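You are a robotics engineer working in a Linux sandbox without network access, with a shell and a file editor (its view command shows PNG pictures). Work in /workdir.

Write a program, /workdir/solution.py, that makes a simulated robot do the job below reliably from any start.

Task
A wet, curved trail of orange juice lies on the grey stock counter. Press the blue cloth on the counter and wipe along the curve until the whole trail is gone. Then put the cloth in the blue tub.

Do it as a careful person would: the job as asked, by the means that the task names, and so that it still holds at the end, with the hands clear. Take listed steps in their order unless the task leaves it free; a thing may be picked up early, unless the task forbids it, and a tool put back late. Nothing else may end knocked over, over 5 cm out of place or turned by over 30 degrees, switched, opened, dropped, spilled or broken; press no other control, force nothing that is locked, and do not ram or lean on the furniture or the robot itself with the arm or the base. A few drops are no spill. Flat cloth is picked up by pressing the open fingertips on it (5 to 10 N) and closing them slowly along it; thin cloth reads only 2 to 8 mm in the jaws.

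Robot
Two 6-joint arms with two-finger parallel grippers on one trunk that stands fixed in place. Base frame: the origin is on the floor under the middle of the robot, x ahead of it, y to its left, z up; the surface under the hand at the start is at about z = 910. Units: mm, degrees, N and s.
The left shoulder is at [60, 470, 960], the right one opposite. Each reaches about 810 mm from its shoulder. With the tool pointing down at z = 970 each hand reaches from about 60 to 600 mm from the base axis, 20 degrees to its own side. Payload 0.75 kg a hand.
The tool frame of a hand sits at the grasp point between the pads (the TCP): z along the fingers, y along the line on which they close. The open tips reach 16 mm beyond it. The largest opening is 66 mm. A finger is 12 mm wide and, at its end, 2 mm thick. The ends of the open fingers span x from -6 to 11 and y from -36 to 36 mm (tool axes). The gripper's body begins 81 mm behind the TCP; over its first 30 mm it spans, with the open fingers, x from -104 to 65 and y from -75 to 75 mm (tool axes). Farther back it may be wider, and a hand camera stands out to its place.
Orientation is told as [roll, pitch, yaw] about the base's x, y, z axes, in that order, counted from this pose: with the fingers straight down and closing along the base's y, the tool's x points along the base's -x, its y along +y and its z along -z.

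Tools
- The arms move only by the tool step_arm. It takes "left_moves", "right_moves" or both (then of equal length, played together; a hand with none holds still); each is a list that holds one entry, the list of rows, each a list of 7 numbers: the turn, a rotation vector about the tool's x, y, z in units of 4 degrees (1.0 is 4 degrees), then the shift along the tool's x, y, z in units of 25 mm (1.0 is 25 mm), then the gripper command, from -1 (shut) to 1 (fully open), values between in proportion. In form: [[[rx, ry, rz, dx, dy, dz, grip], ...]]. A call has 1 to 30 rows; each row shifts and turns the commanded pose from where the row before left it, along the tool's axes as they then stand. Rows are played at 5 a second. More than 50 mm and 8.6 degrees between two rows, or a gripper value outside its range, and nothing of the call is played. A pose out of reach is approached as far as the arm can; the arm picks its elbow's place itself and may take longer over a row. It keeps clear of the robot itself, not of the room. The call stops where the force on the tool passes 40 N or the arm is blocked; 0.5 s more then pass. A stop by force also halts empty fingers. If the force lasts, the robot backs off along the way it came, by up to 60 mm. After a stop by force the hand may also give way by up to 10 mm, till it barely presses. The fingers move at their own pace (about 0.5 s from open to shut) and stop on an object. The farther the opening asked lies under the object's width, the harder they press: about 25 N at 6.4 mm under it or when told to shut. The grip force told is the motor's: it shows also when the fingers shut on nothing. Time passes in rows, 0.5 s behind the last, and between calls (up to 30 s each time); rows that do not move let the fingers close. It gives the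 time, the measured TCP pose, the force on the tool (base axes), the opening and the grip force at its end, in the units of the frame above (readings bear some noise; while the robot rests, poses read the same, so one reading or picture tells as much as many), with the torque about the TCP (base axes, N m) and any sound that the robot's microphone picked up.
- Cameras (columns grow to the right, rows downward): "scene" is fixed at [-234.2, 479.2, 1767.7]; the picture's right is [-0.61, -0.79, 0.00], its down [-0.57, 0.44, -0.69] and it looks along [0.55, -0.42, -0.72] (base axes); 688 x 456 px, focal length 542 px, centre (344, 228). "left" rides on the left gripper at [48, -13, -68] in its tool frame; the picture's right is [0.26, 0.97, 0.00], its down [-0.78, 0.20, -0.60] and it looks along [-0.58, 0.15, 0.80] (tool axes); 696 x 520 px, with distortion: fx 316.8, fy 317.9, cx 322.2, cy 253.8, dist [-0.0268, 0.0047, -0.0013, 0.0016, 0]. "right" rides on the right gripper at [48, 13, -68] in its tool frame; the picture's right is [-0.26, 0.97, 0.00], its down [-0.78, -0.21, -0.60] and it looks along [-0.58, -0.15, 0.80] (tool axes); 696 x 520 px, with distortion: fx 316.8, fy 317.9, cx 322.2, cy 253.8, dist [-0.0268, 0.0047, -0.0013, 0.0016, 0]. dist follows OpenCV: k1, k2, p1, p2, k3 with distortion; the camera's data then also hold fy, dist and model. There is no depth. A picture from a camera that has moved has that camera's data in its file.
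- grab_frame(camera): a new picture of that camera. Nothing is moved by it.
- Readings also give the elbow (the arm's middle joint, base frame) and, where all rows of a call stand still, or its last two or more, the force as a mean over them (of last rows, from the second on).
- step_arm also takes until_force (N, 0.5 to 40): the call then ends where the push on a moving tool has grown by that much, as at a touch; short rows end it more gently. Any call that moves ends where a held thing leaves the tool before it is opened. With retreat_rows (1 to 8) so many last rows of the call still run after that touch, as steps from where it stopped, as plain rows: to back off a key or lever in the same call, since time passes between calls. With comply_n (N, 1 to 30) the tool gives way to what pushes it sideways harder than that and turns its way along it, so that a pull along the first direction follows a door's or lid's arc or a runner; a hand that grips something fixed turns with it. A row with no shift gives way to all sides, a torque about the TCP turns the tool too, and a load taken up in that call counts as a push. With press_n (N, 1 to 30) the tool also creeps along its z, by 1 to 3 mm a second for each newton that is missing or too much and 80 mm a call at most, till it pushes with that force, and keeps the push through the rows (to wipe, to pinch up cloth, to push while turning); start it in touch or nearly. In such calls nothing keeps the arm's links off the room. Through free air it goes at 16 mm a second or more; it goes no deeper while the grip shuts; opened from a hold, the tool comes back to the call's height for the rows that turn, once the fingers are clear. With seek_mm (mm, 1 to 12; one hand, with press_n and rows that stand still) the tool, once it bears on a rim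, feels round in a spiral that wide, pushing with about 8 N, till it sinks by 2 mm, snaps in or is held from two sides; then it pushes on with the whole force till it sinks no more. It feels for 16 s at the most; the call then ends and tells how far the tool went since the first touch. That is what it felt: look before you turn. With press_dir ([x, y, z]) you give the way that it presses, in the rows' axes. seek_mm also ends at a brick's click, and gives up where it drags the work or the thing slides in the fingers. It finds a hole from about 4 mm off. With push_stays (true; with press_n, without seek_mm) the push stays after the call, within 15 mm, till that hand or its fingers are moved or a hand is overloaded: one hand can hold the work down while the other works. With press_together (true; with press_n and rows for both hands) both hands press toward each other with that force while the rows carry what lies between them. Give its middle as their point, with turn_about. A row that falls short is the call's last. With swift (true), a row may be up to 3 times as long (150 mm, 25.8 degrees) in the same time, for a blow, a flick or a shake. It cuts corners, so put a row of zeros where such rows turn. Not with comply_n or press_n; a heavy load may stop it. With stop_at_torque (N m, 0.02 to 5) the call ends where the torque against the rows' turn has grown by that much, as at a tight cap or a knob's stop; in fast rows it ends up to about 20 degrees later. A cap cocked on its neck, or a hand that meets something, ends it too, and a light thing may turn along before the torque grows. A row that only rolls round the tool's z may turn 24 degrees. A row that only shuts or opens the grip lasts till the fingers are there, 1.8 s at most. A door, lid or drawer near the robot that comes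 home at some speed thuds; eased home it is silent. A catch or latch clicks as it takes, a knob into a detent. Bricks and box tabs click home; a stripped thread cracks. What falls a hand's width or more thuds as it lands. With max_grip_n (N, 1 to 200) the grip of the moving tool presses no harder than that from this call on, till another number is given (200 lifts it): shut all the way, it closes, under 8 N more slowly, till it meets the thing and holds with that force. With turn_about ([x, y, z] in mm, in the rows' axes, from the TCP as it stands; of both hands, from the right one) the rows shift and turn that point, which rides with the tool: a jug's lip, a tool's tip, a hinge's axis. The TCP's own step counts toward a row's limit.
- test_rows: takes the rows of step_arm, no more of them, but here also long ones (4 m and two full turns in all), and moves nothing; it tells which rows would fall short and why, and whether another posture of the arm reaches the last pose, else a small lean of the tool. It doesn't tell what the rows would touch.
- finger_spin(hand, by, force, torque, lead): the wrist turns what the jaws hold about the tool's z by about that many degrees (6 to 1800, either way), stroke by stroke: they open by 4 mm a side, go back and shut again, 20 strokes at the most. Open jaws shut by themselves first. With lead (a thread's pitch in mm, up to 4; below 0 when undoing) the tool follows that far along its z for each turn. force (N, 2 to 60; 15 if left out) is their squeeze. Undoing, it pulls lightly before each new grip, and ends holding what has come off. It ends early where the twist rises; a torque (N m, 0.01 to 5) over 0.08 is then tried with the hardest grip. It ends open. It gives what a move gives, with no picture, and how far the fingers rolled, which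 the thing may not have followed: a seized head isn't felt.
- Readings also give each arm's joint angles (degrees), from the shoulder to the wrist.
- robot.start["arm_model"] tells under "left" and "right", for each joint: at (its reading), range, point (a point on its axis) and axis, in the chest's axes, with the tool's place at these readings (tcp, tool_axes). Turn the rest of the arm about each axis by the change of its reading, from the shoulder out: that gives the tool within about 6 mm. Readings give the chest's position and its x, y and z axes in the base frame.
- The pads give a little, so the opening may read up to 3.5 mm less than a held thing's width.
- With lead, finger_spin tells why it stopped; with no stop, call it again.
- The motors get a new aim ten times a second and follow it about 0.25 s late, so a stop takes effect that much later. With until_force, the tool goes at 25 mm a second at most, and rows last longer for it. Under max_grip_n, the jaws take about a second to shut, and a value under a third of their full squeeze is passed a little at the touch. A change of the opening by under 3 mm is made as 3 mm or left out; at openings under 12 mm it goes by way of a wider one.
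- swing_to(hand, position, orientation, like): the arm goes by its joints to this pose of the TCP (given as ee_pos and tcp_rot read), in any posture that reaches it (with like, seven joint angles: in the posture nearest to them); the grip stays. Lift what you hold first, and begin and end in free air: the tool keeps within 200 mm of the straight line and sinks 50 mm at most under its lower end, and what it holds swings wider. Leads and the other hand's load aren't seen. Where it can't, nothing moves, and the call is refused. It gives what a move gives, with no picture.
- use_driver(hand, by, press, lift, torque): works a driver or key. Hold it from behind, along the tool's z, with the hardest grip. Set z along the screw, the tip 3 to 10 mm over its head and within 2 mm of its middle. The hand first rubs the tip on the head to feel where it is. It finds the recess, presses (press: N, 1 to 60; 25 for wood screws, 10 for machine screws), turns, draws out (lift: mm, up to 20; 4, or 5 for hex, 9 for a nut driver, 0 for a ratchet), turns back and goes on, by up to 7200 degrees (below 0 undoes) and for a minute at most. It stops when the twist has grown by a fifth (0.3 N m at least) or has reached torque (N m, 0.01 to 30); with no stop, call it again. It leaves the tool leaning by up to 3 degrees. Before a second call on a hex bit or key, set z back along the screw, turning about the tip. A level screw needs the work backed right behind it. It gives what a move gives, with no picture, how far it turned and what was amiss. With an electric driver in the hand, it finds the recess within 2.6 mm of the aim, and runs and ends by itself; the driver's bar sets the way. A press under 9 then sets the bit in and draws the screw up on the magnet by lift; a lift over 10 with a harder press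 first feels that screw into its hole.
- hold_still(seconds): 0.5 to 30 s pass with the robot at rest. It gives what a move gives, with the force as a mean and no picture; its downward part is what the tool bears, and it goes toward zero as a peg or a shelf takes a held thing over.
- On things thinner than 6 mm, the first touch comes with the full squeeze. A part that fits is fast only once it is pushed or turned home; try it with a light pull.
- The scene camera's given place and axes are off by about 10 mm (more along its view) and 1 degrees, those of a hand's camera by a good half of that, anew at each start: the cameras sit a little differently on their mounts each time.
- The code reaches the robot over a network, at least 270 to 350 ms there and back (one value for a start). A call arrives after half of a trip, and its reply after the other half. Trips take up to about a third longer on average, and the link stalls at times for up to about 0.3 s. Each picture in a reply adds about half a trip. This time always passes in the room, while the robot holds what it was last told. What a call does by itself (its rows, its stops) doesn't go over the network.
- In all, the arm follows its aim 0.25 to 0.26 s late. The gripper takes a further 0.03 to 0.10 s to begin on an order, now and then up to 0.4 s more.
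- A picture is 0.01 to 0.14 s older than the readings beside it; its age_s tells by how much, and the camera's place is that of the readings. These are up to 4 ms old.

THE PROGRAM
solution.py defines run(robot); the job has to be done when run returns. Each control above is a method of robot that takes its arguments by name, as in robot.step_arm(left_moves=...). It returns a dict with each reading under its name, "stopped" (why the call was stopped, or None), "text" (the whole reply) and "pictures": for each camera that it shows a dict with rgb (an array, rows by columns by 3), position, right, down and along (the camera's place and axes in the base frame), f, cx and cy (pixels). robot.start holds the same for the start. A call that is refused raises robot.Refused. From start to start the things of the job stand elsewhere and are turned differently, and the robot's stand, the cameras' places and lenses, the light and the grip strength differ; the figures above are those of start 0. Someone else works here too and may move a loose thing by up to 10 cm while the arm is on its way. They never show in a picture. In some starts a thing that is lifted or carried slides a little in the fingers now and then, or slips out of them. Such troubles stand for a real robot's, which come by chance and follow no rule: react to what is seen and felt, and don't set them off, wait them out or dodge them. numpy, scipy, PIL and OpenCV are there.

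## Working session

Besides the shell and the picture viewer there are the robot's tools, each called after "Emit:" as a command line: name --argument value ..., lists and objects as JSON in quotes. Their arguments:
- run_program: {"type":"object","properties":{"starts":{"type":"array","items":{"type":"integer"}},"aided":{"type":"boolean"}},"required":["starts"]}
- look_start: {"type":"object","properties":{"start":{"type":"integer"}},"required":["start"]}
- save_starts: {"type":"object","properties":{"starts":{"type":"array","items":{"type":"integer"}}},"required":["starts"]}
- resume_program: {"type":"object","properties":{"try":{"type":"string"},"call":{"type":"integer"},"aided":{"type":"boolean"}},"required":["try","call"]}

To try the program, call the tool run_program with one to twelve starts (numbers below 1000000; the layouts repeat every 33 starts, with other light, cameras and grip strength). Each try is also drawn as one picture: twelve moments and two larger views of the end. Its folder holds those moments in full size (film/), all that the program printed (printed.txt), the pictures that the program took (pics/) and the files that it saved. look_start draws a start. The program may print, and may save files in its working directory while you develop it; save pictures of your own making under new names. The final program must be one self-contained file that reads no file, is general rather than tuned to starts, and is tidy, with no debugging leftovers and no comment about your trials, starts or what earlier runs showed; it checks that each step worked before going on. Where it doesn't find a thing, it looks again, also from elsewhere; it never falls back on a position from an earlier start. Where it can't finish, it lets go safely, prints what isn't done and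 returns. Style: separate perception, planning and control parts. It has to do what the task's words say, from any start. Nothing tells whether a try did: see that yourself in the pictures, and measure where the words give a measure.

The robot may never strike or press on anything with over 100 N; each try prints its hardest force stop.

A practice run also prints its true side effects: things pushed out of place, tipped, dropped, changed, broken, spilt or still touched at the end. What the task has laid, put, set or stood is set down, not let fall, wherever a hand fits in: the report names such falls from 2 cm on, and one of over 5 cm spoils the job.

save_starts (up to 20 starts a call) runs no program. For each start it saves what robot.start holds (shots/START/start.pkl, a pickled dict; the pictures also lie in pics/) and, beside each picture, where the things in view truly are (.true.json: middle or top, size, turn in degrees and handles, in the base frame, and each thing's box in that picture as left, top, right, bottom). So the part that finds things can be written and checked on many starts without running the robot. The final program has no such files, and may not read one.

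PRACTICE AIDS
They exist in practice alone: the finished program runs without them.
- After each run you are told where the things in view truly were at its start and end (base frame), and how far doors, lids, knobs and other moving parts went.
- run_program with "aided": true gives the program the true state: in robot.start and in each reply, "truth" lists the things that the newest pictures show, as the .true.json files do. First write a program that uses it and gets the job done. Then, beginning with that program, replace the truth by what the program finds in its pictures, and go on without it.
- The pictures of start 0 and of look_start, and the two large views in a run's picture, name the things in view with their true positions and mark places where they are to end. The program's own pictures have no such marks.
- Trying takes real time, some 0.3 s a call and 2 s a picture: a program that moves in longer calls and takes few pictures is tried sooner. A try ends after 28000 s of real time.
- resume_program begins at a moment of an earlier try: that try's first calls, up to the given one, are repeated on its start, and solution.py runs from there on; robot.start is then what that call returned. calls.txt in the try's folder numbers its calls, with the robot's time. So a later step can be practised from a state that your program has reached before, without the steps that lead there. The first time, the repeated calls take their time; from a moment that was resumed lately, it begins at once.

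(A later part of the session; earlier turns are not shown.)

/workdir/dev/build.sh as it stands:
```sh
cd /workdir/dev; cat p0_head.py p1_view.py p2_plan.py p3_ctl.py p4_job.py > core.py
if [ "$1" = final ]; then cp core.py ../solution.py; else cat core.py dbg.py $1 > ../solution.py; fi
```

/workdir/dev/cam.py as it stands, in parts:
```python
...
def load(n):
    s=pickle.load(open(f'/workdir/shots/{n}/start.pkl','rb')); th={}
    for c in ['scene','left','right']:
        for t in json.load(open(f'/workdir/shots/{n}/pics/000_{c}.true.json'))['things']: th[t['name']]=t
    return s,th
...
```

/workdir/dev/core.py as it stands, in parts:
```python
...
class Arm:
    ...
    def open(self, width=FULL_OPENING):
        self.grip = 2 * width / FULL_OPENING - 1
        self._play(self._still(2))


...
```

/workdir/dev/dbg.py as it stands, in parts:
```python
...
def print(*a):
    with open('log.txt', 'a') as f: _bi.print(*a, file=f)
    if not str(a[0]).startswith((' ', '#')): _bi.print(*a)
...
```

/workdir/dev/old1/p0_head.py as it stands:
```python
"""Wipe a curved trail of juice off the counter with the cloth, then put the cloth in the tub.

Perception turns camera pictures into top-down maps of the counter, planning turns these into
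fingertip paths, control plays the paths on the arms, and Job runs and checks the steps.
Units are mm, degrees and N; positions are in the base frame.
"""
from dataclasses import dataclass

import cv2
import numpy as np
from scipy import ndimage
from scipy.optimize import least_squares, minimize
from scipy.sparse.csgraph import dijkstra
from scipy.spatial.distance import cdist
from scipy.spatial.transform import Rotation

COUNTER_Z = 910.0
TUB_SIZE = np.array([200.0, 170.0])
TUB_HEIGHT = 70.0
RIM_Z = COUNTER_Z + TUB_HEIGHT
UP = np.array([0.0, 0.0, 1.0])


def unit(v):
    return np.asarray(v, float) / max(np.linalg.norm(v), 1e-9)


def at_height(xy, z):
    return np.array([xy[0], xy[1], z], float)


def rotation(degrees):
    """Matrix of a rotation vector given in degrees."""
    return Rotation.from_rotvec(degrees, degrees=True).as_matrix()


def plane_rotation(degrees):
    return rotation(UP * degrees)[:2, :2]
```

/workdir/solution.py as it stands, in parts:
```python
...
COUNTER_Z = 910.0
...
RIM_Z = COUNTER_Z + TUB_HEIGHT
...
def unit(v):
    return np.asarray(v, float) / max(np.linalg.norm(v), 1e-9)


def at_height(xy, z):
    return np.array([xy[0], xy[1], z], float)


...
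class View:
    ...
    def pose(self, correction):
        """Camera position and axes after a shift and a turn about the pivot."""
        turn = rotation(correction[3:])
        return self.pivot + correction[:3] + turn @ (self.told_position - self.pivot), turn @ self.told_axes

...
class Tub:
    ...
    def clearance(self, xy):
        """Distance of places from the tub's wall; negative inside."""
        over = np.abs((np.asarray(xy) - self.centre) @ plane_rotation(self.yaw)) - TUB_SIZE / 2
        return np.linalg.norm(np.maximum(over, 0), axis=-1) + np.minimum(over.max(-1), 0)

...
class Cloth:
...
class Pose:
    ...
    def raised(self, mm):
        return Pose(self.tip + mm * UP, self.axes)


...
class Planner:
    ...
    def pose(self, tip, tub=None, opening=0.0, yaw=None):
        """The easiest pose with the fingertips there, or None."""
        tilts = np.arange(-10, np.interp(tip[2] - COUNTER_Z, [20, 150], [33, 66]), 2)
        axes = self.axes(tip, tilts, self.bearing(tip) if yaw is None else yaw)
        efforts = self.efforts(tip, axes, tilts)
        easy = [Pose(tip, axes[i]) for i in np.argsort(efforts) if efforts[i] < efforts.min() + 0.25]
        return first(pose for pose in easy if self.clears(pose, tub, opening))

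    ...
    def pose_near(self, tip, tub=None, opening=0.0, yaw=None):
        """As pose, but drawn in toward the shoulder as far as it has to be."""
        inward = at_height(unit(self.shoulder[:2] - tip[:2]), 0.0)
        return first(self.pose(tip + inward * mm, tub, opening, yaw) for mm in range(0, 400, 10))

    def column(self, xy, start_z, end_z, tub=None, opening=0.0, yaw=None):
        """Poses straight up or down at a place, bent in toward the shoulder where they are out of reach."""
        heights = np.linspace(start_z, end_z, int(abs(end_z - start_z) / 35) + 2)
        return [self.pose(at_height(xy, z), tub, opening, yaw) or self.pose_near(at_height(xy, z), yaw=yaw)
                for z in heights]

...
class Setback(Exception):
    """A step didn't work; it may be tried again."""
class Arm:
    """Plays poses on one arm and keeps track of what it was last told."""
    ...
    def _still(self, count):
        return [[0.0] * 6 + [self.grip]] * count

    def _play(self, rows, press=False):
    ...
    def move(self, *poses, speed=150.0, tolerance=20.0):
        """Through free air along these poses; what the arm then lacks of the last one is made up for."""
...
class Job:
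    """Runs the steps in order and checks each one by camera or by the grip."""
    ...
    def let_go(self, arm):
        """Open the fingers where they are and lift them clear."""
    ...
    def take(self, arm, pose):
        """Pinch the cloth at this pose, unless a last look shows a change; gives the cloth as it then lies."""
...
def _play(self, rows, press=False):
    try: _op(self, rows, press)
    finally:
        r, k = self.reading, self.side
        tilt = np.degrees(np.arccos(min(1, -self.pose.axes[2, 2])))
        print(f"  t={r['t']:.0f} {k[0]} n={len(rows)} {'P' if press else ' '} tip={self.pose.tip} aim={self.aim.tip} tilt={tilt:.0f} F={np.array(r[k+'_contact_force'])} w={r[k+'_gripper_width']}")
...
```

View /workdir/pics/r11a.png

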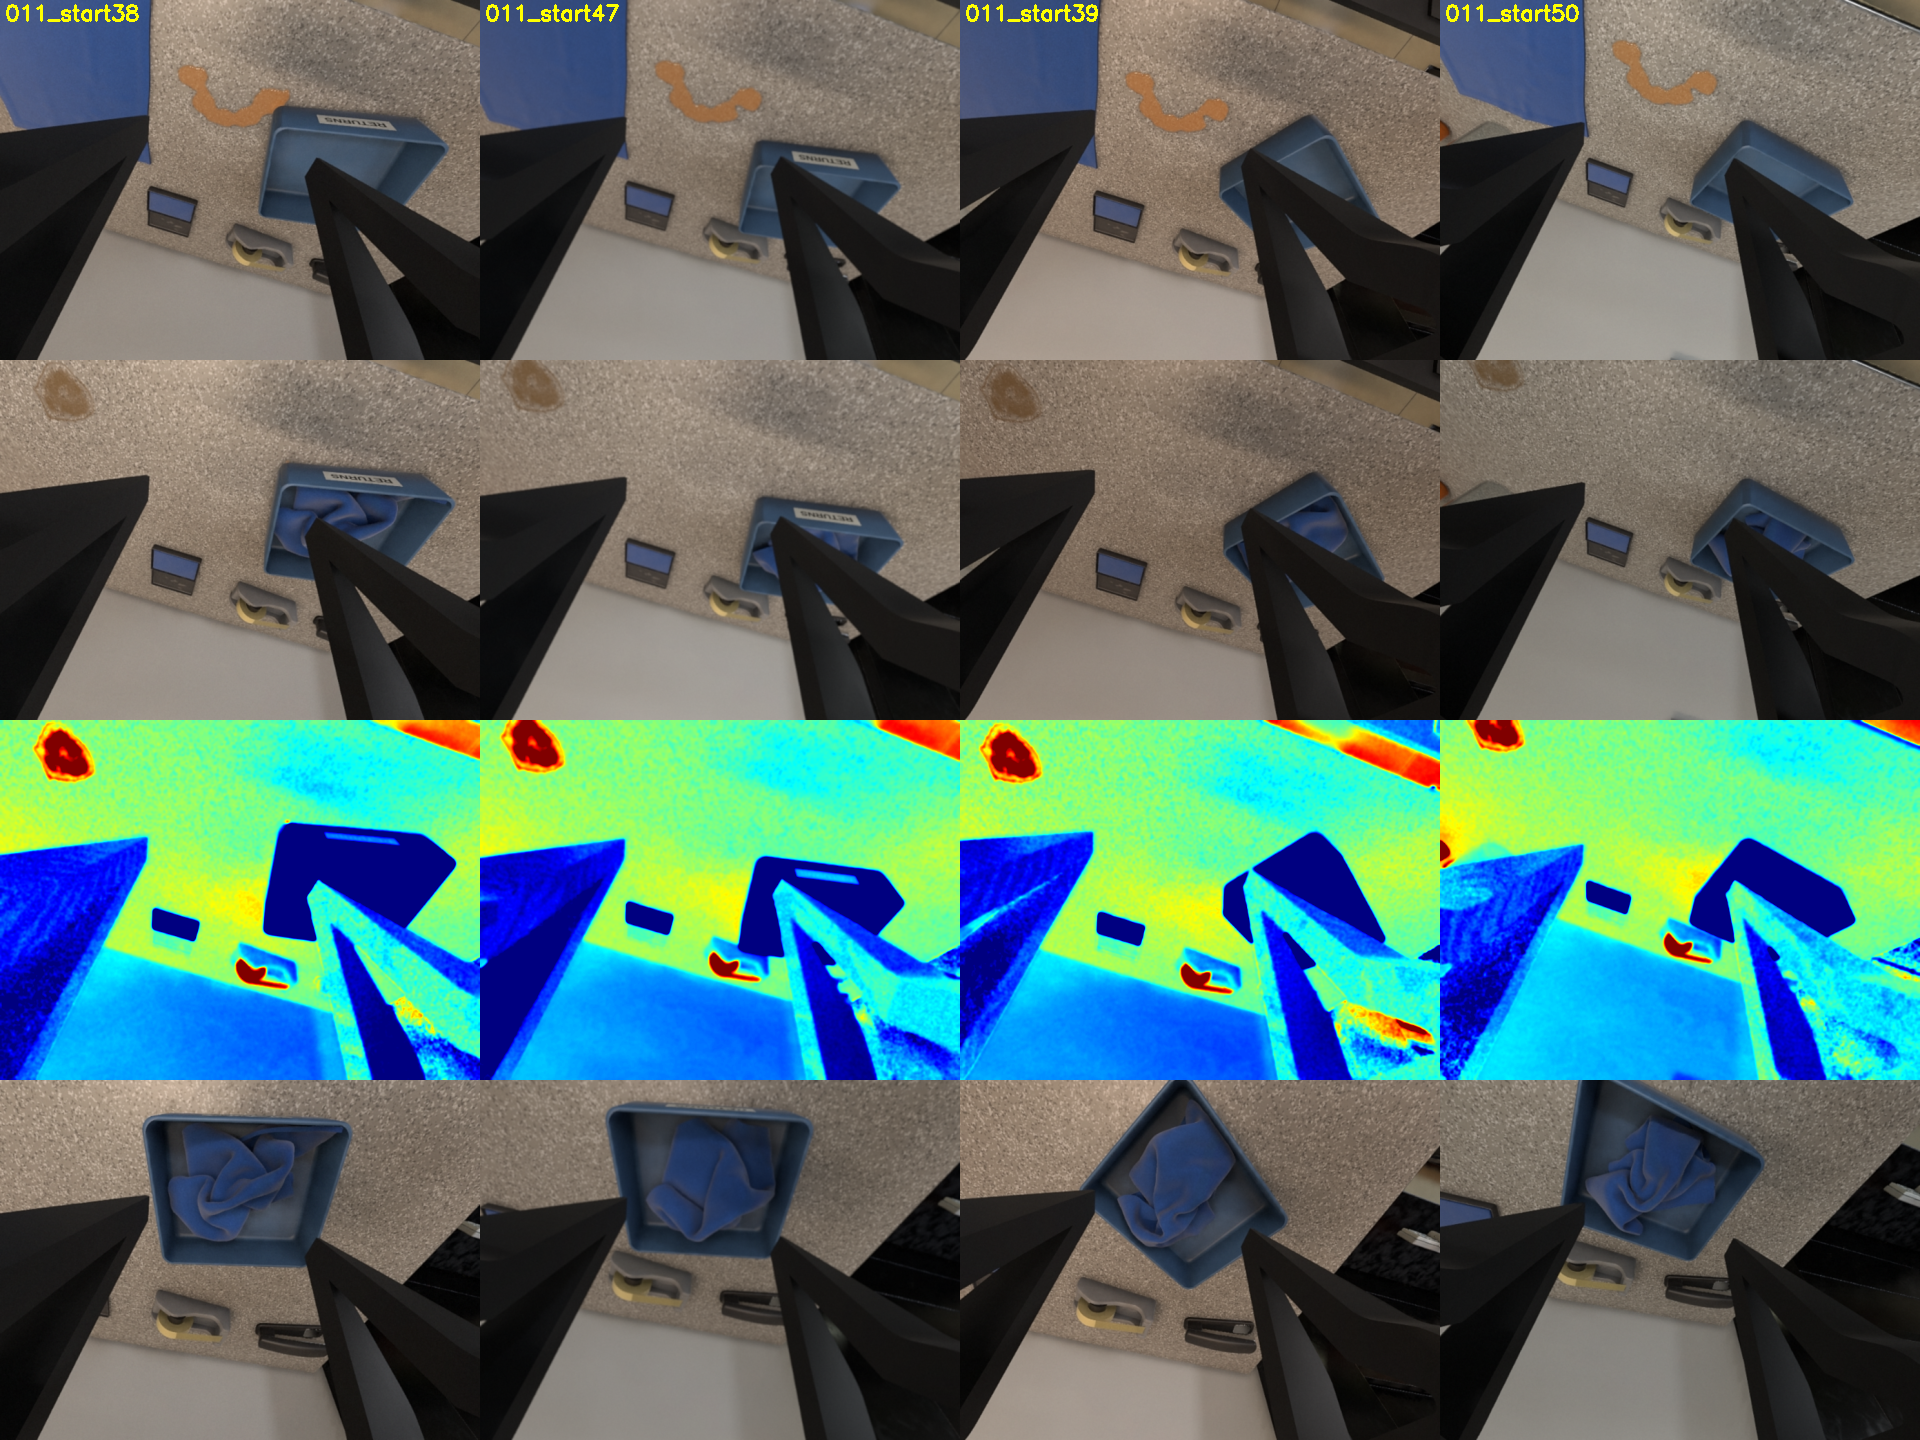

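View /workdir/pics/r11b.png

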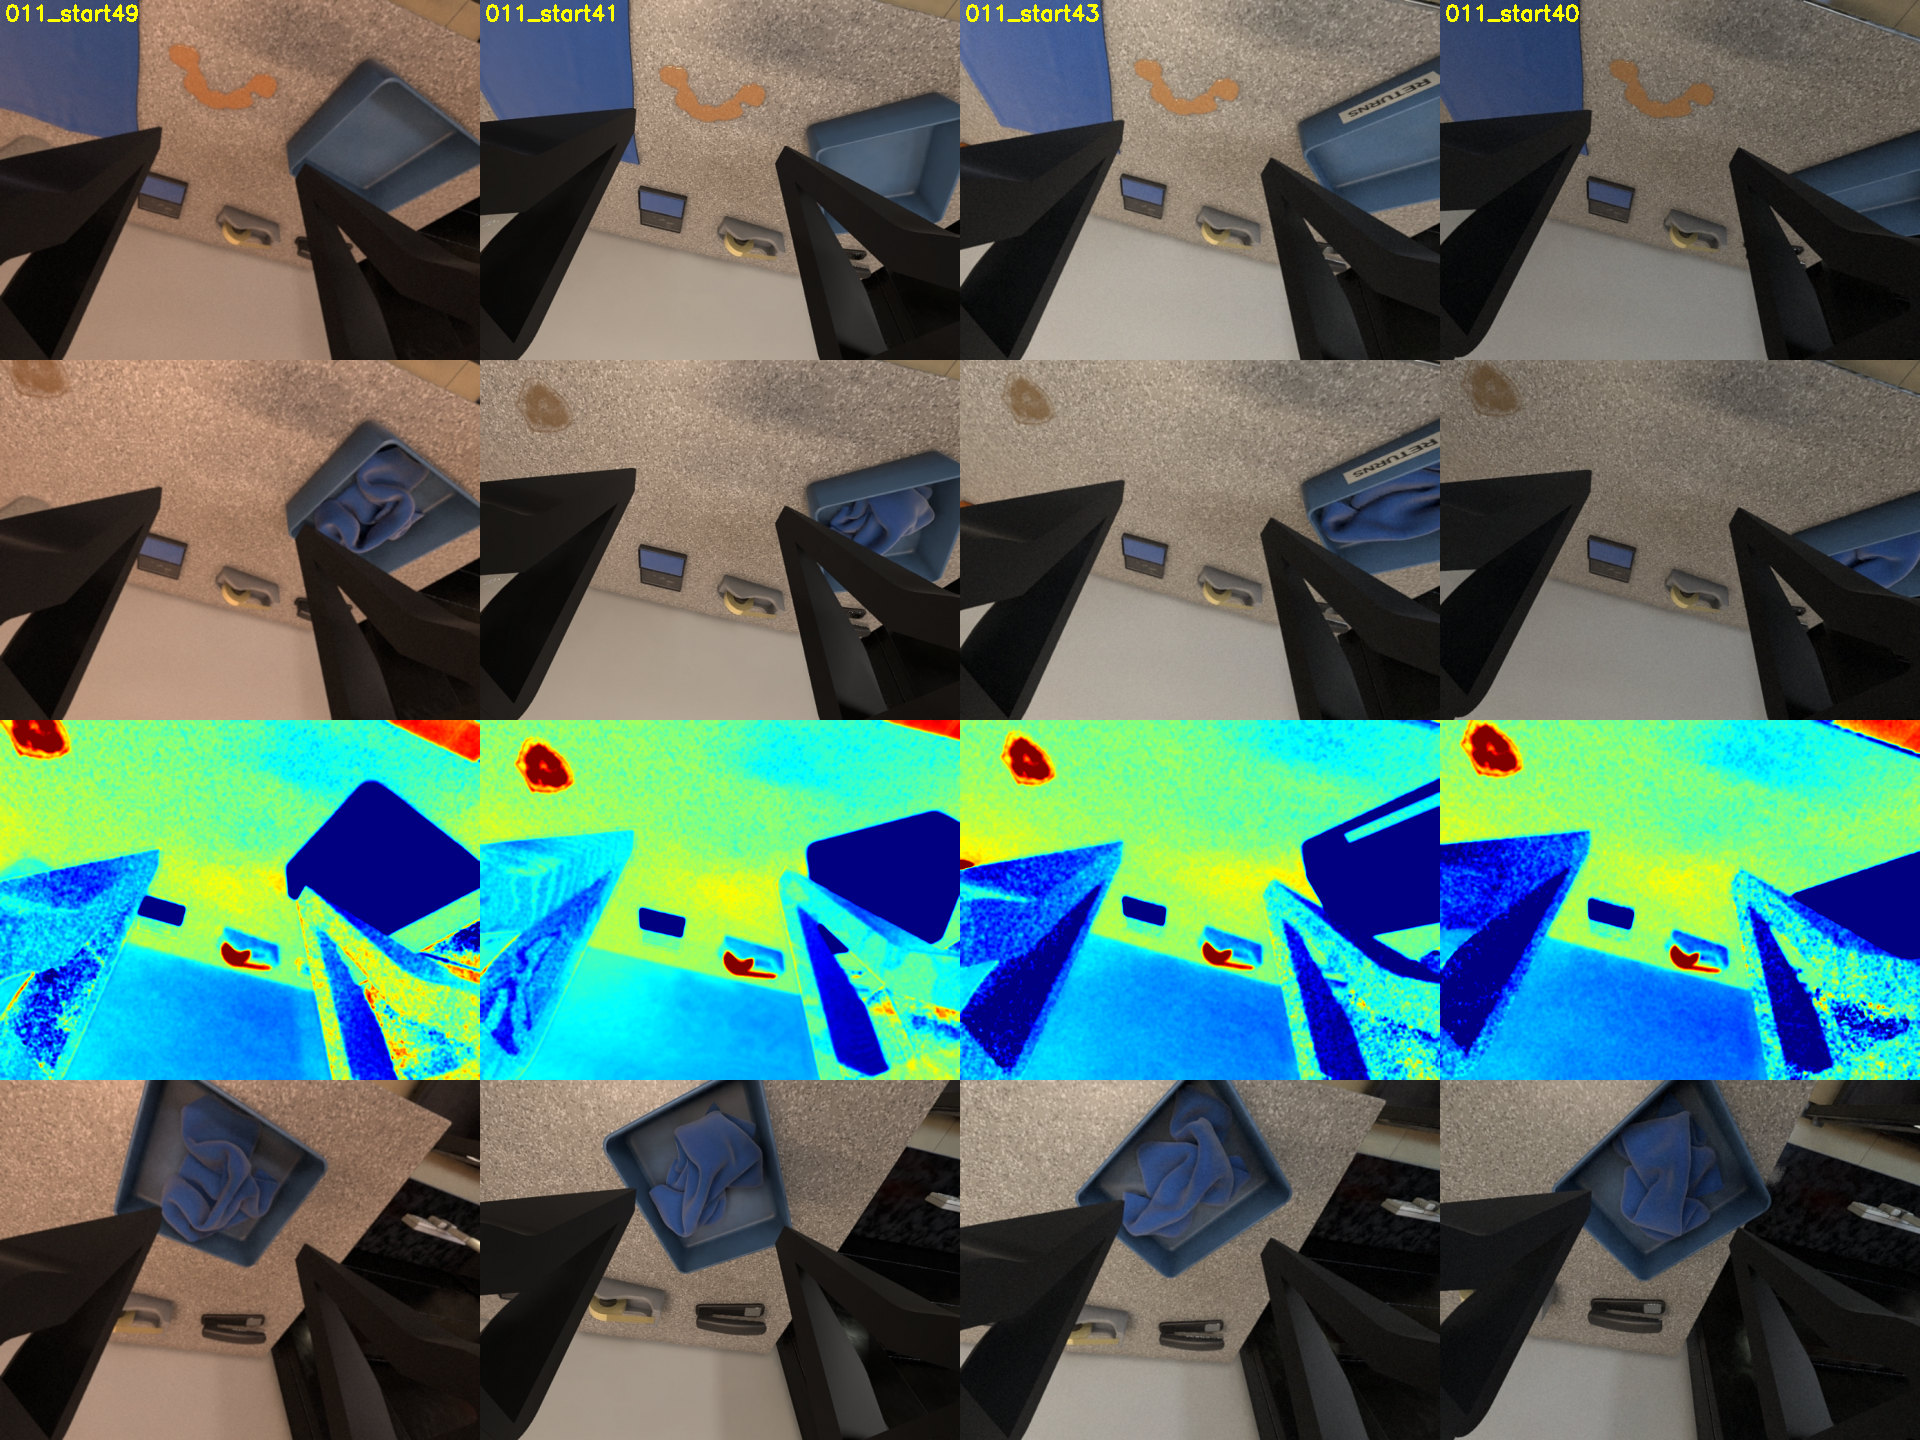

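View /workdir/pics/r11c.png

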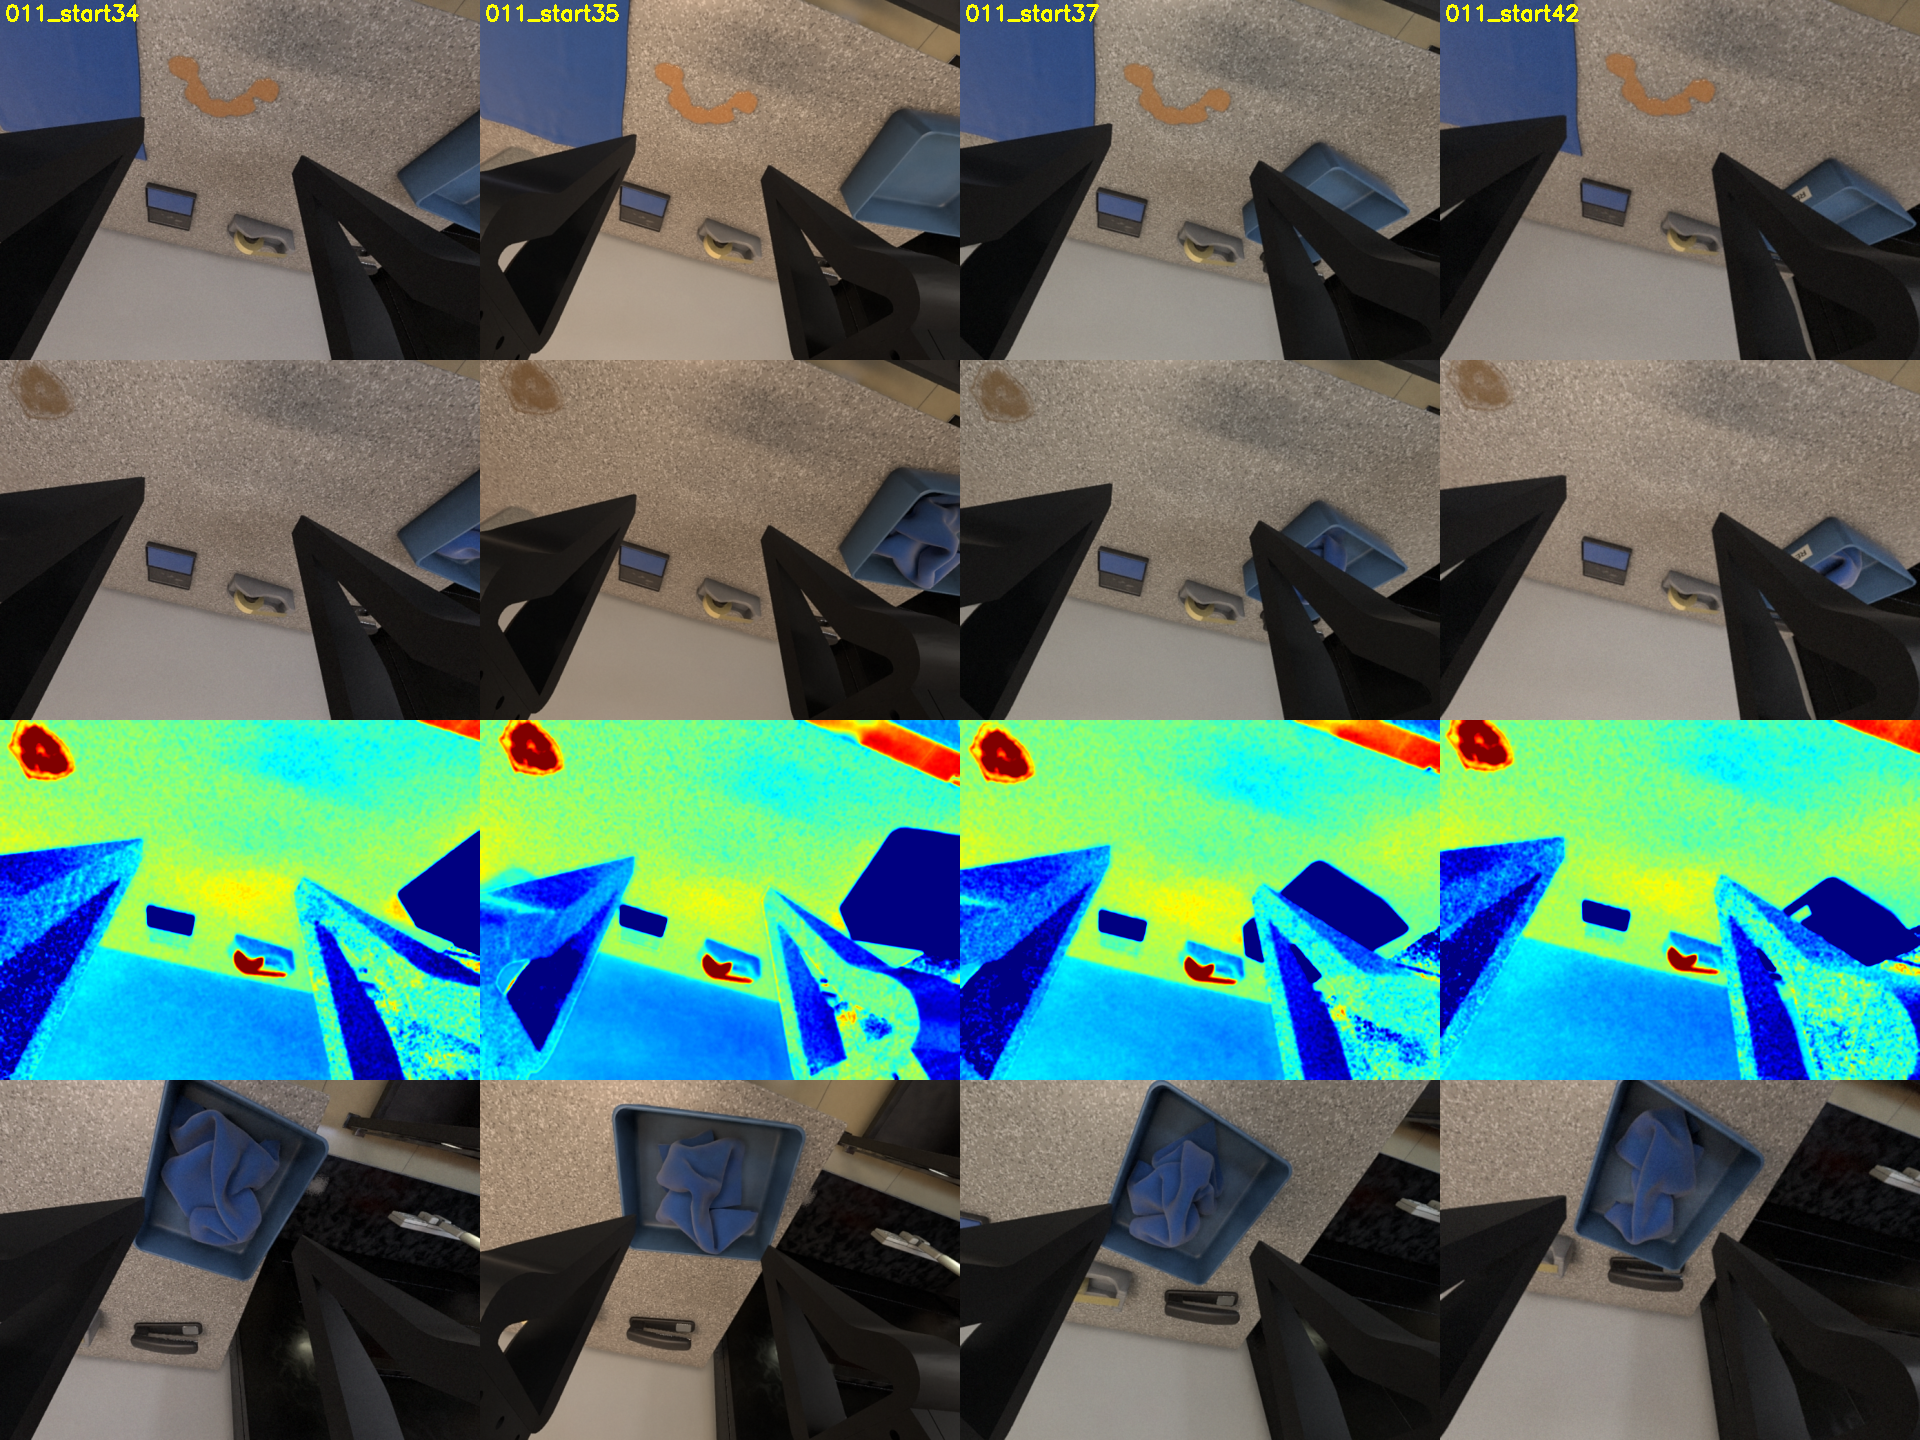

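```bash
cd /workdir; cat runs/011_start38/log.txt | cut -c1-170; python3 - <<'E'
import pickle
for s in range(20):
    d=pickle.load(open(f'shots/{s}/start.pkl','rb')); print(s,d['left_ee_pos'],d['right_ee_pos'])
E
```

```text
  look 3 [0. 0. 0. 0. 0. 0.] LOOSE [0. 0. 0. 0. 0. 0.] LOOSE
  t=5 r n=11   tip=[ 303. -473. 1147.] aim=[ 300. -470. 1150.] tilt=1 F=[12.  0. 11.] w=66.1
  t=8 l n=7   tip=[ 362.  304. 1143.] aim=[ 360.  304. 1146.] tilt=1 F=[ 16. -10.  14.] w=66.1
  look 5 [  3.  -7. -10.  -2.  -1.  -0.]
  t=11 l n=6   tip=[ 288.  159. 1153.] aim=[ 292.  154. 1150.] tilt=9 F=[-5.  9. -6.] w=66.1
  look 7 [ 4. -8. -8. -2.  0. -0.]
# survey: tub [408. 324.] 104 cloth [ 402. -124.] 84912 trail 5284.0 unwiped (16, array([348.,  71.])) stowed False
  t=17 l n=14   tip=[ 345.  -36. 1021.] aim=[ 344.  -40. 1020.] tilt=28 F=[-12.  20.  -6.] w=66.1
  look 9 [ 0. -8. -2. -2.  0.  0.]
  t=21 l n=6   tip=[343. -40. 935.] aim=[344. -40. 932.] tilt=18 F=[-12.  23.  -5.] w=66.1
  t=23 l n=8 P tip=[345. -43. 916.] aim=[344. -40. 904.] tilt=19 F=[ 4. -4.  6.] w=66.1
  t=33 l n=12 P tip=[346. -47. 911.] aim=[344. -40. 899.] tilt=20 F=[  6. -10.  14.] w=7.6
  look 10
  t=46 l n=49 P tip=[301. 182. 912.] aim=[291. 198. 900.] tilt=5 F=[  9. -12.  15.] w=7.2
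  t=47 l n=2   tip=[299. 182. 912.] aim=[291. 198. 900.] tilt=5 F=[ 4. -9. 14.] w=29.6
  t=50 l n=11   tip=[ 301.  176. 1039.] aim=[ 299.  182. 1050.] tilt=2 F=[ -1.   0. -11.] w=30.0
  t=53 l n=2   tip=[ 301.  176. 1039.] aim=[ 299.  182. 1050.] tilt=2 F=[-1.  0. -2.] w=66.1
  t=56 l n=11   tip=[ 364.  301. 1140.] aim=[ 359.  309. 1146.] tilt=1 F=[-3.  1. -8.] w=66.1
  look 12 [ 1. -2. -7. -2. -1.  0.]
  t=59 l n=6   tip=[ 296.  152. 1152.] aim=[ 292.  156. 1150.] tilt=9 F=[-10.  14. -14.] w=66.1
  look 14 [ 2. -4. -4. -2. -0.  0.]
# locate: tub [408. 324.] 104 cloth [343.  98.] 78784 trail 5284.0 unwiped None stowed False
  t=64 l n=12   tip=[ 346.   91. 1024.] aim=[ 344.   96. 1020.] tilt=0 F=[-12.  17.  -8.] w=66.1
  look 16 [-2. -5. -6. -2.  0.  0.]
  t=68 l n=6   tip=[348.  85. 939.] aim=[344.  96. 932.] tilt=1 F=[ 4. -3.  6.] w=66.1
  t=70 l n=8 P tip=[348.  85. 915.] aim=[344.  96. 903.] tilt=1 F=[ 3. -3.  6.] w=66.1
  t=84 l n=12 P tip=[351.  84. 911.] aim=[344.  96. 899.] tilt=2 F=[ 6. -7. 13.] w=6.8
  look 17
# update_tub: tub [406. 320.] 102 cloth None trail 5284.0 unwiped None stowed False
  t=90 l n=21   tip=[ 349.   82. 1200.] aim=[ 344.   96. 1214.] tilt=36 F=[ 3. -6. -1.] w=6.5
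  t=93 l n=12   tip=[ 410.  311. 1209.] aim=[ 406.  320. 1214.] tilt=21 F=[ -8.   3. -14.] w=6.1
  look 19 [ 2. -4. -3. -1. -1. -0.]
  t=100 l n=25   tip=[410. 311. 950.] aim=[406. 320. 942.] tilt=1 F=[ 4. -1.  7.] w=6.1
  t=102 l n=2   tip=[410. 310. 950.] aim=[406. 320. 942.] tilt=1 F=[-4.  3. -2.] w=30.0
  t=105 l n=9   tip=[ 410.  301. 1042.] aim=[ 410.  310. 1050.] tilt=1 F=[ -5.   2. -10.] w=30.0
  t=108 l n=2   tip=[ 410.  301. 1042.] aim=[ 410.  310. 1050.] tilt=2 F=[-3.  1. -3.] w=66.1
  t=110 l n=6   tip=[ 364.  294. 1137.] aim=[ 357.  305. 1146.] tilt=2 F=[ -0.   1. -10.] w=66.1
  look 21 [ 1. -2. -7. -2. -1.  0.]
  t=113 l n=6   tip=[ 293.  150. 1157.] aim=[ 292.  156. 1150.] tilt=9 F=[ -9.  15. -14.] w=66.1
  look 23 [ 2. -4. -4. -2.  0.  0.]
# update_tub: tub [410. 324.] 103 cloth None trail 5284.0 unwiped None stowed True
# inspect: tub [410. 324.] 103 cloth None trail 5284.0 unwiped None stowed True
Done: the trail is gone and the cloth is in the tub.
0 [305.4, 181.0, 1166.3] [300.4, -470.7, 1157.4]
1 [272.9, 227.2, 1188.7] [300.1, -469.9, 1156.9]
2 [297.3, 193.2, 1189.4] [300.1, -470.5, 1157.9]
3 [307.0, 177.8, 1166.3] [299.7, -469.9, 1157.7]
4 [305.8, 180.1, 1166.7] [300.5, -470.3, 1157.7]
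5 [263.0, 124.1, 1166.5] [261.4, -126.2, 1165.9]
6 [301.1, 188.2, 1167.3] [266.5, -115.0, 1166.1]
7 [279.9, 218.0, 1167.6] [300.0, -469.8, 1156.9]
8 [301.7, 186.1, 1166.4] [300.2, -469.5, 1157.7]
9 [295.6, 195.8, 1166.1] [300.0, -470.1, 1158.0]
10 [308.4, 175.3, 1165.9] [273.4, -98.4, 1165.5]
11 [262.7, 124.1, 1166.0] [268.4, -111.0, 1166.1]
12 [287.5, 206.7, 1193.2] [299.8, -470.0, 1157.3]
13 [298.2, 192.0, 1166.2] [300.0, -470.1, 1157.4]
14 [267.8, 113.6, 1166.3] [274.7, -95.9, 1165.4]
15 [298.0, 193.7, 1166.7] [299.8, -469.8, 1157.0]
16 [301.6, 187.2, 1167.2] [299.7, -470.8, 1157.3]
17 [275.9, 91.4, 1166.3] [255.0, -137.9, 1165.9]
18 [300.6, 470.2, 1188.7] [295.5, -196.2, 1191.2]
19 [279.8, 217.4, 1167.2] [299.8, -470.1, 1157.7]
```

```bash
cd /workdir/dev; cat > mkfault.py <<'E'
import pickle,sys
table={}
for a in sys.argv[1:]:
    s,f=a.split(':'); d=pickle.load(open(f'/workdir/shots/{s}/start.pkl','rb'))
    table[tuple(d['left_ee_pos']+d['right_ee_pos'])]=f.split(',')
open('/workdir/dev/e5.py','w').write(f'\nFAULT_TABLE={table!r}\n'+open('/workdir/dev/e5body.py').read())
E
cat > e5body.py <<'E'
FAULTS = set()
def fire(name):
    if name in FAULTS:
        FAULTS.discard(name); print('FAULT', name); return True
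def _slip(arm):
    arm.robot.step_arm(**{arm.side + '_moves': [[[0.0] * 6 + [0.3]] * 4]})
    arm.robot.hold_still(seconds=1.0)
    arm.reading = arm.robot.step_arm(**{arm.side + '_moves': [[[0.0] * 6 + [-1.0]] * 4]})
    arm.aim = arm.pose
    raise Setback('injected slip')
_lift = Job.lift
def lift(self):
    if fire('liftdrop'):
        arm = self.tub_arm
        pinch = arm.planner.pinch(self.cloth, self.cloth.centre, self.tub)
        self.take(arm, pinch)
        arm.move(*arm.planner.column(pinch.tip, arm.pose.tip[2] + 20, COUNTER_Z + 220, self.tub, yaw=pinch.yaw), speed=110.0, tolerance=25.0)
        _slip(arm)
    return _lift(self)
Job.lift = lift
_hover = Job.hover_over_tub
def hover(self, arm, height):
    d = unit(arm.pose.tip[:2] - self.tub.centre)
    edge = next(self.tub.centre + k * d for k in range(0, 200, 2) if self.tub.clearance(self.tub.centre + k * d) > 0)
    if fire('carrydrop'):
        arm.move(arm.planner.pose_near(at_height(edge, height)), speed=110.0)
        _slip(arm)
    if fire('overhang'):
        p = edge - 30 * d
        arm.move(arm.planner.pose_near(at_height(p, height)), speed=110.0)
        arm.move(*arm.planner.column(p, height, RIM_Z + 10), speed=60.0, tolerance=40.0)
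        self.let_go(arm); self.stowed = True
        raise Setback('injected overhang')
    if fire('tubmoved'):
        self.tub = Tub(self.tub.centre + np.array([-55.0, -70.0]), self.tub.yaw + 15)
    if fire('tubmoved2'):
        self.tub = Tub(self.tub.centre + np.array([70.0, 60.0]), self.tub.yaw - 10)
    return _hover(self, arm, height)
Job.hover_over_tub = hover
_slide = Arm.slide
def slide(self, poses, speed=55.0):
    if fire('halfwipe'):
        return _slide(self, poses[:8], speed)
    if fire('wipeslip'):
        _slide(self, poses[:11], speed); _slip(self)
    return _slide(self, poses, speed)
Arm.slide = slide
_ct = Job.check_trail
def check_trail(self, views):
    _ct(self, views)
    if len(views) == 1 and fire('blind'): self.unwiped = None
    print('# check_trail', None if self.unwiped is None else self.unwiped[[0, -1]].ravel())
Job.check_trail = check_trail
_sv = Job.survey
def survey(self):
    _sv(self)
    if fire('clothmoved'):
        self.cloth = Cloth(np.roll(self.cloth.mask, (-20, 35), (0, 1)))
Job.survey = survey
_pinch = Arm.pinch
def pinch(self):
    if fire('miss'):
        self.move(self.pose.raised(25)); self.grip = -1.0; self._play(self._still(4))
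        raise Setback('injected miss')
    _pinch(self)
Arm.pinch = pinch
def run(robot):
    k = np.array(robot.start['left_ee_pos'] + robot.start['right_ee_pos'])
    FAULTS.clear(); FAULTS.update(FAULT_TABLE[min(FAULT_TABLE, key=lambda t: np.linalg.norm(k - t))])
    print('faults', FAULTS)
    Job(robot).run()
E
python3 mkfault.py 3:liftdrop,miss 12:carrydrop 13:halfwipe 15:overhang,wipeslip 19:tubmoved,clothmoved; sh build.sh e5.py; python3 -c "import ast;ast.parse(open('/workdir/solution.py').read())"; head -3 e5.py | cut -c1-300
```

```text
FAULT_TABLE={(307.0, 177.8, 1166.3, 299.7, -469.9, 1157.7): ['liftdrop', 'miss'], (287.5, 206.7, 1193.2, 299.8, -470.0, 1157.3): ['carrydrop'], (298.2, 192.0, 1166.2, 300.0, -470.1, 1157.4): ['halfwipe'], (298.0, 193.7, 1166.7, 299.8, -469.8, 1157.0): ['overhang', 'wipeslip'], (279.8, 217.4, 1167.2,
FAULTS = set()
```

Emit:
run_program --starts '[3,12,13,15,19]'

```text
start 3: the program ran to its end; ended at 204 s after 104 calls; force stops 0; side effects: none; picture: runs/012_start3/film.png
truly, at the start (base frame, mm): microfibre cloth middle [401.0, -121.0, 913.0], its own corners [[248.0, 20.0, 913.0], [260.0, -264.0, 913.0], [546.0, -257.0, 913.0], [534.0, 27.0, 915.0]], 100% lying open; returns tub middle [495.0, 439.0, 945.0], turned 78.0 degrees; lid middle [680.0, -400.0, 1149.0], turned -100.0 degrees; cleaner bottle middle [680.0, -400.0, 1034.0], turned -100.0 degrees; ink pad middle [670.0, 80.0, 918.0], turned -90.0 degrees; tape dispenser middle [670.0, 300.0, 946.0], turned -96.0 degrees
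truly, at the end (base frame, mm): microfibre cloth middle [490.0, 442.0, 932.0], its own corners [[439.0, 421.0, 917.0], [537.0, 409.0, 917.0], [562.0, 379.0, 917.0], [450.0, 390.0, 928.0]], 26% lying open; returns tub middle [495.0, 439.0, 945.0], turned 78.0 degrees; lid middle [680.0, -400.0, 1149.0], turned -100.0 degrees; cleaner bottle middle [680.0, -400.0, 1034.0], turned -100.0 degrees; ink pad middle [670.0, 80.0, 918.0], turned -90.0 degrees
truly, parts that move: stapler arm turns from 0 (shut) to 9 (open) degrees: -0 at the start, -0 to -0 on the way, -0 at the end; light switch rocker turns from -7 (shut) to 7 (open) degrees: 7 at the start, 7 to 7 on the way, 7 at the end
faults {'liftdrop', 'miss'}
FAULT miss
Setback: injected miss
FAULT liftdrop
Setback: injected slip
Setback: left arm: stopped in row 6 (left hand): the held thing left the tool; the commanded pose is now the measured one
Done: the trail is gone and the cloth is in the tub.

start 12: the program ran to its end; ended at 206 s after 99 calls; force stops 0; side effects: none; picture: runs/012_start12/film.png
truly, at the start (base frame, mm): microfibre cloth middle [401.0, -121.0, 913.0], its own corners [[248.0, 20.0, 913.0], [260.0, -264.0, 913.0], [546.0, -257.0, 913.0], [534.0, 27.0, 915.0]], 100% lying open; returns tub middle [498.0, 496.0, 945.0], turned 62.0 degrees; lid middle [680.0, -400.0, 1149.0], turned -100.0 degrees; cleaner bottle middle [680.0, -400.0, 1034.0], turned -100.0 degrees
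truly, at the end (base frame, mm): microfibre cloth middle [484.0, 510.0, 940.0], its own corners [[546.0, 501.0, 916.0], [438.0, 496.0, 939.0], [572.0, 496.0, 917.0], [537.0, 536.0, 919.0]], 20% lying open; returns tub middle [494.0, 512.0, 945.0], turned 57.0 degrees; lid middle [680.0, -400.0, 1149.0], turned -100.0 degrees; cleaner bottle middle [680.0, -400.0, 1034.0], turned -100.0 degrees; ink pad middle [670.0, 80.0, 918.0], turned -90.0 degrees
truly, parts that move: stapler arm turns from 0 (shut) to 9 (open) degrees: -0 at the start, -0 to -0 on the way, -0 at the end; top stock counter drawer slides from 0 (shut) to 475 (open) mm: 0 at the start, 0 to 0 on the way, 0 at the end; light switch rocker turns from -7 (shut) to 7 (open) degrees: 7 at the start, 7 to 7 on the way, 7 at the end; left stock counter cupboard door turns from 0 (shut) to 94 (open) degrees: 0 at the start, 0 to 0 on the way, 0 at the end; second stock counter drawer slides from 0 (shut) to 475 (open) mm: 0 at the start, 0 to 0 on the way, 0 at the end
faults {'carrydrop'}
FAULT carrydrop
Setback: injected slip
Done: the trail is gone and the cloth is in the tub.

start 13: the program ran to its end; ended at 204 s after 98 calls; force stops 0; side effects: none; picture: runs/012_start13/film.png
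truly, at the start (base frame, mm): microfibre cloth middle [401.0, -121.0, 913.0], its own corners [[248.0, 20.0, 913.0], [260.0, -264.0, 913.0], [546.0, -257.0, 913.0], [534.0, 27.0, 915.0]], 100% lying open; returns tub middle [421.0, 444.0, 945.0], turned -70.0 degrees; lid middle [680.0, -400.0, 1149.0], turned -100.0 degrees; cleaner bottle middle [680.0, -400.0, 1034.0], turned -100.0 degrees; ink pad middle [670.0, 80.0, 918.0], turned -90.0 degrees
truly, at the end (base frame, mm): microfibre cloth middle [433.0, 408.0, 941.0], its own corners [[359.0, 469.0, 918.0], [369.0, 370.0, 931.0], [460.0, 352.0, 947.0], [396.0, 390.0, 917.0]], 20% lying open; returns tub middle [424.0, 439.0, 945.0], turned -70.0 degrees; lid middle [680.0, -400.0, 1149.0], turned -100.0 degrees; cleaner bottle middle [680.0, -400.0, 1034.0], turned -100.0 degrees
truly, parts that move: stapler arm turns from 0 (shut) to 9 (open) degrees: -0 at the start, -0 to -0 on the way, -0 at the end; light switch rocker turns from -7 (shut) to 7 (open) degrees: 7 at the start, 7 to 7 on the way, 7 at the end; top stock counter drawer slides from 0 (shut) to 475 (open) mm: 0 at the start, 0 to 0 on the way, 0 at the end
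faults {'halfwipe'}
FAULT halfwipe
Setback: some juice is left
Done: the trail is gone and the cloth is in the tub.

start 15: the program ran to its end; ended at 217 s after 98 calls; force stops 0; side effects: none; picture: runs/012_start15/film.png
truly, at the start (base frame, mm): microfibre cloth middle [401.0, -121.0, 913.0], its own corners [[248.0, 20.0, 913.0], [260.0, -264.0, 913.0], [546.0, -257.0, 913.0], [534.0, 27.0, 915.0]], 100% lying open; returns tub middle [406.0, 424.0, 945.0], turned 147.0 degrees; lid middle [680.0, -400.0, 1149.0], turned -100.0 degrees; cleaner bottle middle [680.0, -400.0, 1034.0], turned -100.0 degrees
truly, at the end (base frame, mm): microfibre cloth middle [425.0, 405.0, 941.0], its own corners [[347.0, 415.0, 918.0], [425.0, 356.0, 916.0], [467.0, 363.0, 918.0], [438.0, 381.0, 916.0]], 21% lying open; returns tub middle [410.0, 423.0, 945.0], turned 148.0 degrees; lid middle [680.0, -400.0, 1149.0], turned -100.0 degrees; cleaner bottle middle [680.0, -400.0, 1034.0], turned -100.0 degrees; ink pad middle [670.0, 80.0, 918.0], turned -90.0 degrees
truly, parts that move: top stock counter drawer slides from 0 (shut) to 475 (open) mm: 0 at the start, 0 to 0 on the way, 0 at the end; stapler arm turns from 0 (shut) to 9 (open) degrees: -0 at the start, -0 to -0 on the way, -0 at the end; left stock counter cupboard door turns from 0 (shut) to 94 (open) degrees: 0 at the start, 0 to 0 on the way, 0 at the end; second stock counter drawer slides from 0 (shut) to 475 (open) mm: 0 at the start, 0 to 0 on the way, 0 at the end; light switch rocker turns from -7 (shut) to 7 (open) degrees: 7 at the start, 7 to 7 on the way, 7 at the end
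faults {'wipeslip', 'overhang'}
FAULT wipeslip
Setback: injected slip
FAULT overhang
Setback: injected overhang
Done: the trail is gone and the cloth is in the tub.

start 19: the program ran to its end; ended at 112 s after 60 calls; force stops 0; side effects: none; picture: runs/012_start19/film.png
truly, at the start (base frame, mm): microfibre cloth middle [401.0, -121.0, 913.0], its own corners [[248.0, 20.0, 913.0], [260.0, -264.0, 913.0], [546.0, -257.0, 913.0], [534.0, 27.0, 915.0]], 100% lying open; returns tub middle [338.0, 485.0, 945.0], turned 10.0 degrees; lid middle [680.0, -400.0, 1149.0], turned -100.0 degrees; cleaner bottle middle [680.0, -400.0, 1034.0], turned -100.0 degrees
truly, at the end (base frame, mm): microfibre cloth middle [341.0, 489.0, 938.0], its own corners [[251.0, 446.0, 920.0], [339.0, 406.0, 917.0], [413.0, 467.0, 917.0], [332.0, 511.0, 916.0]], 24% lying open; returns tub middle [338.0, 485.0, 945.0], turned 10.0 degrees; lid middle [680.0, -400.0, 1149.0], turned -100.0 degrees; cleaner bottle middle [680.0, -400.0, 1034.0], turned -100.0 degrees; ink pad middle [670.0, 80.0, 918.0], turned -90.0 degrees
truly, parts that move: top stock counter drawer slides from 0 (shut) to 475 (open) mm: 0 at the start, 0 to 0 on the way, 0 at the end; stapler arm turns from 0 (shut) to 9 (open) degrees: -0 at the start, -0 to -0 on the way, -0 at the end
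faults {'clothmoved', 'tubmoved'}
FAULT clothmoved
Setback: the cloth or the tub has been moved
FAULT tubmoved
Done: the trail is gone and the cloth is in the tub.
```

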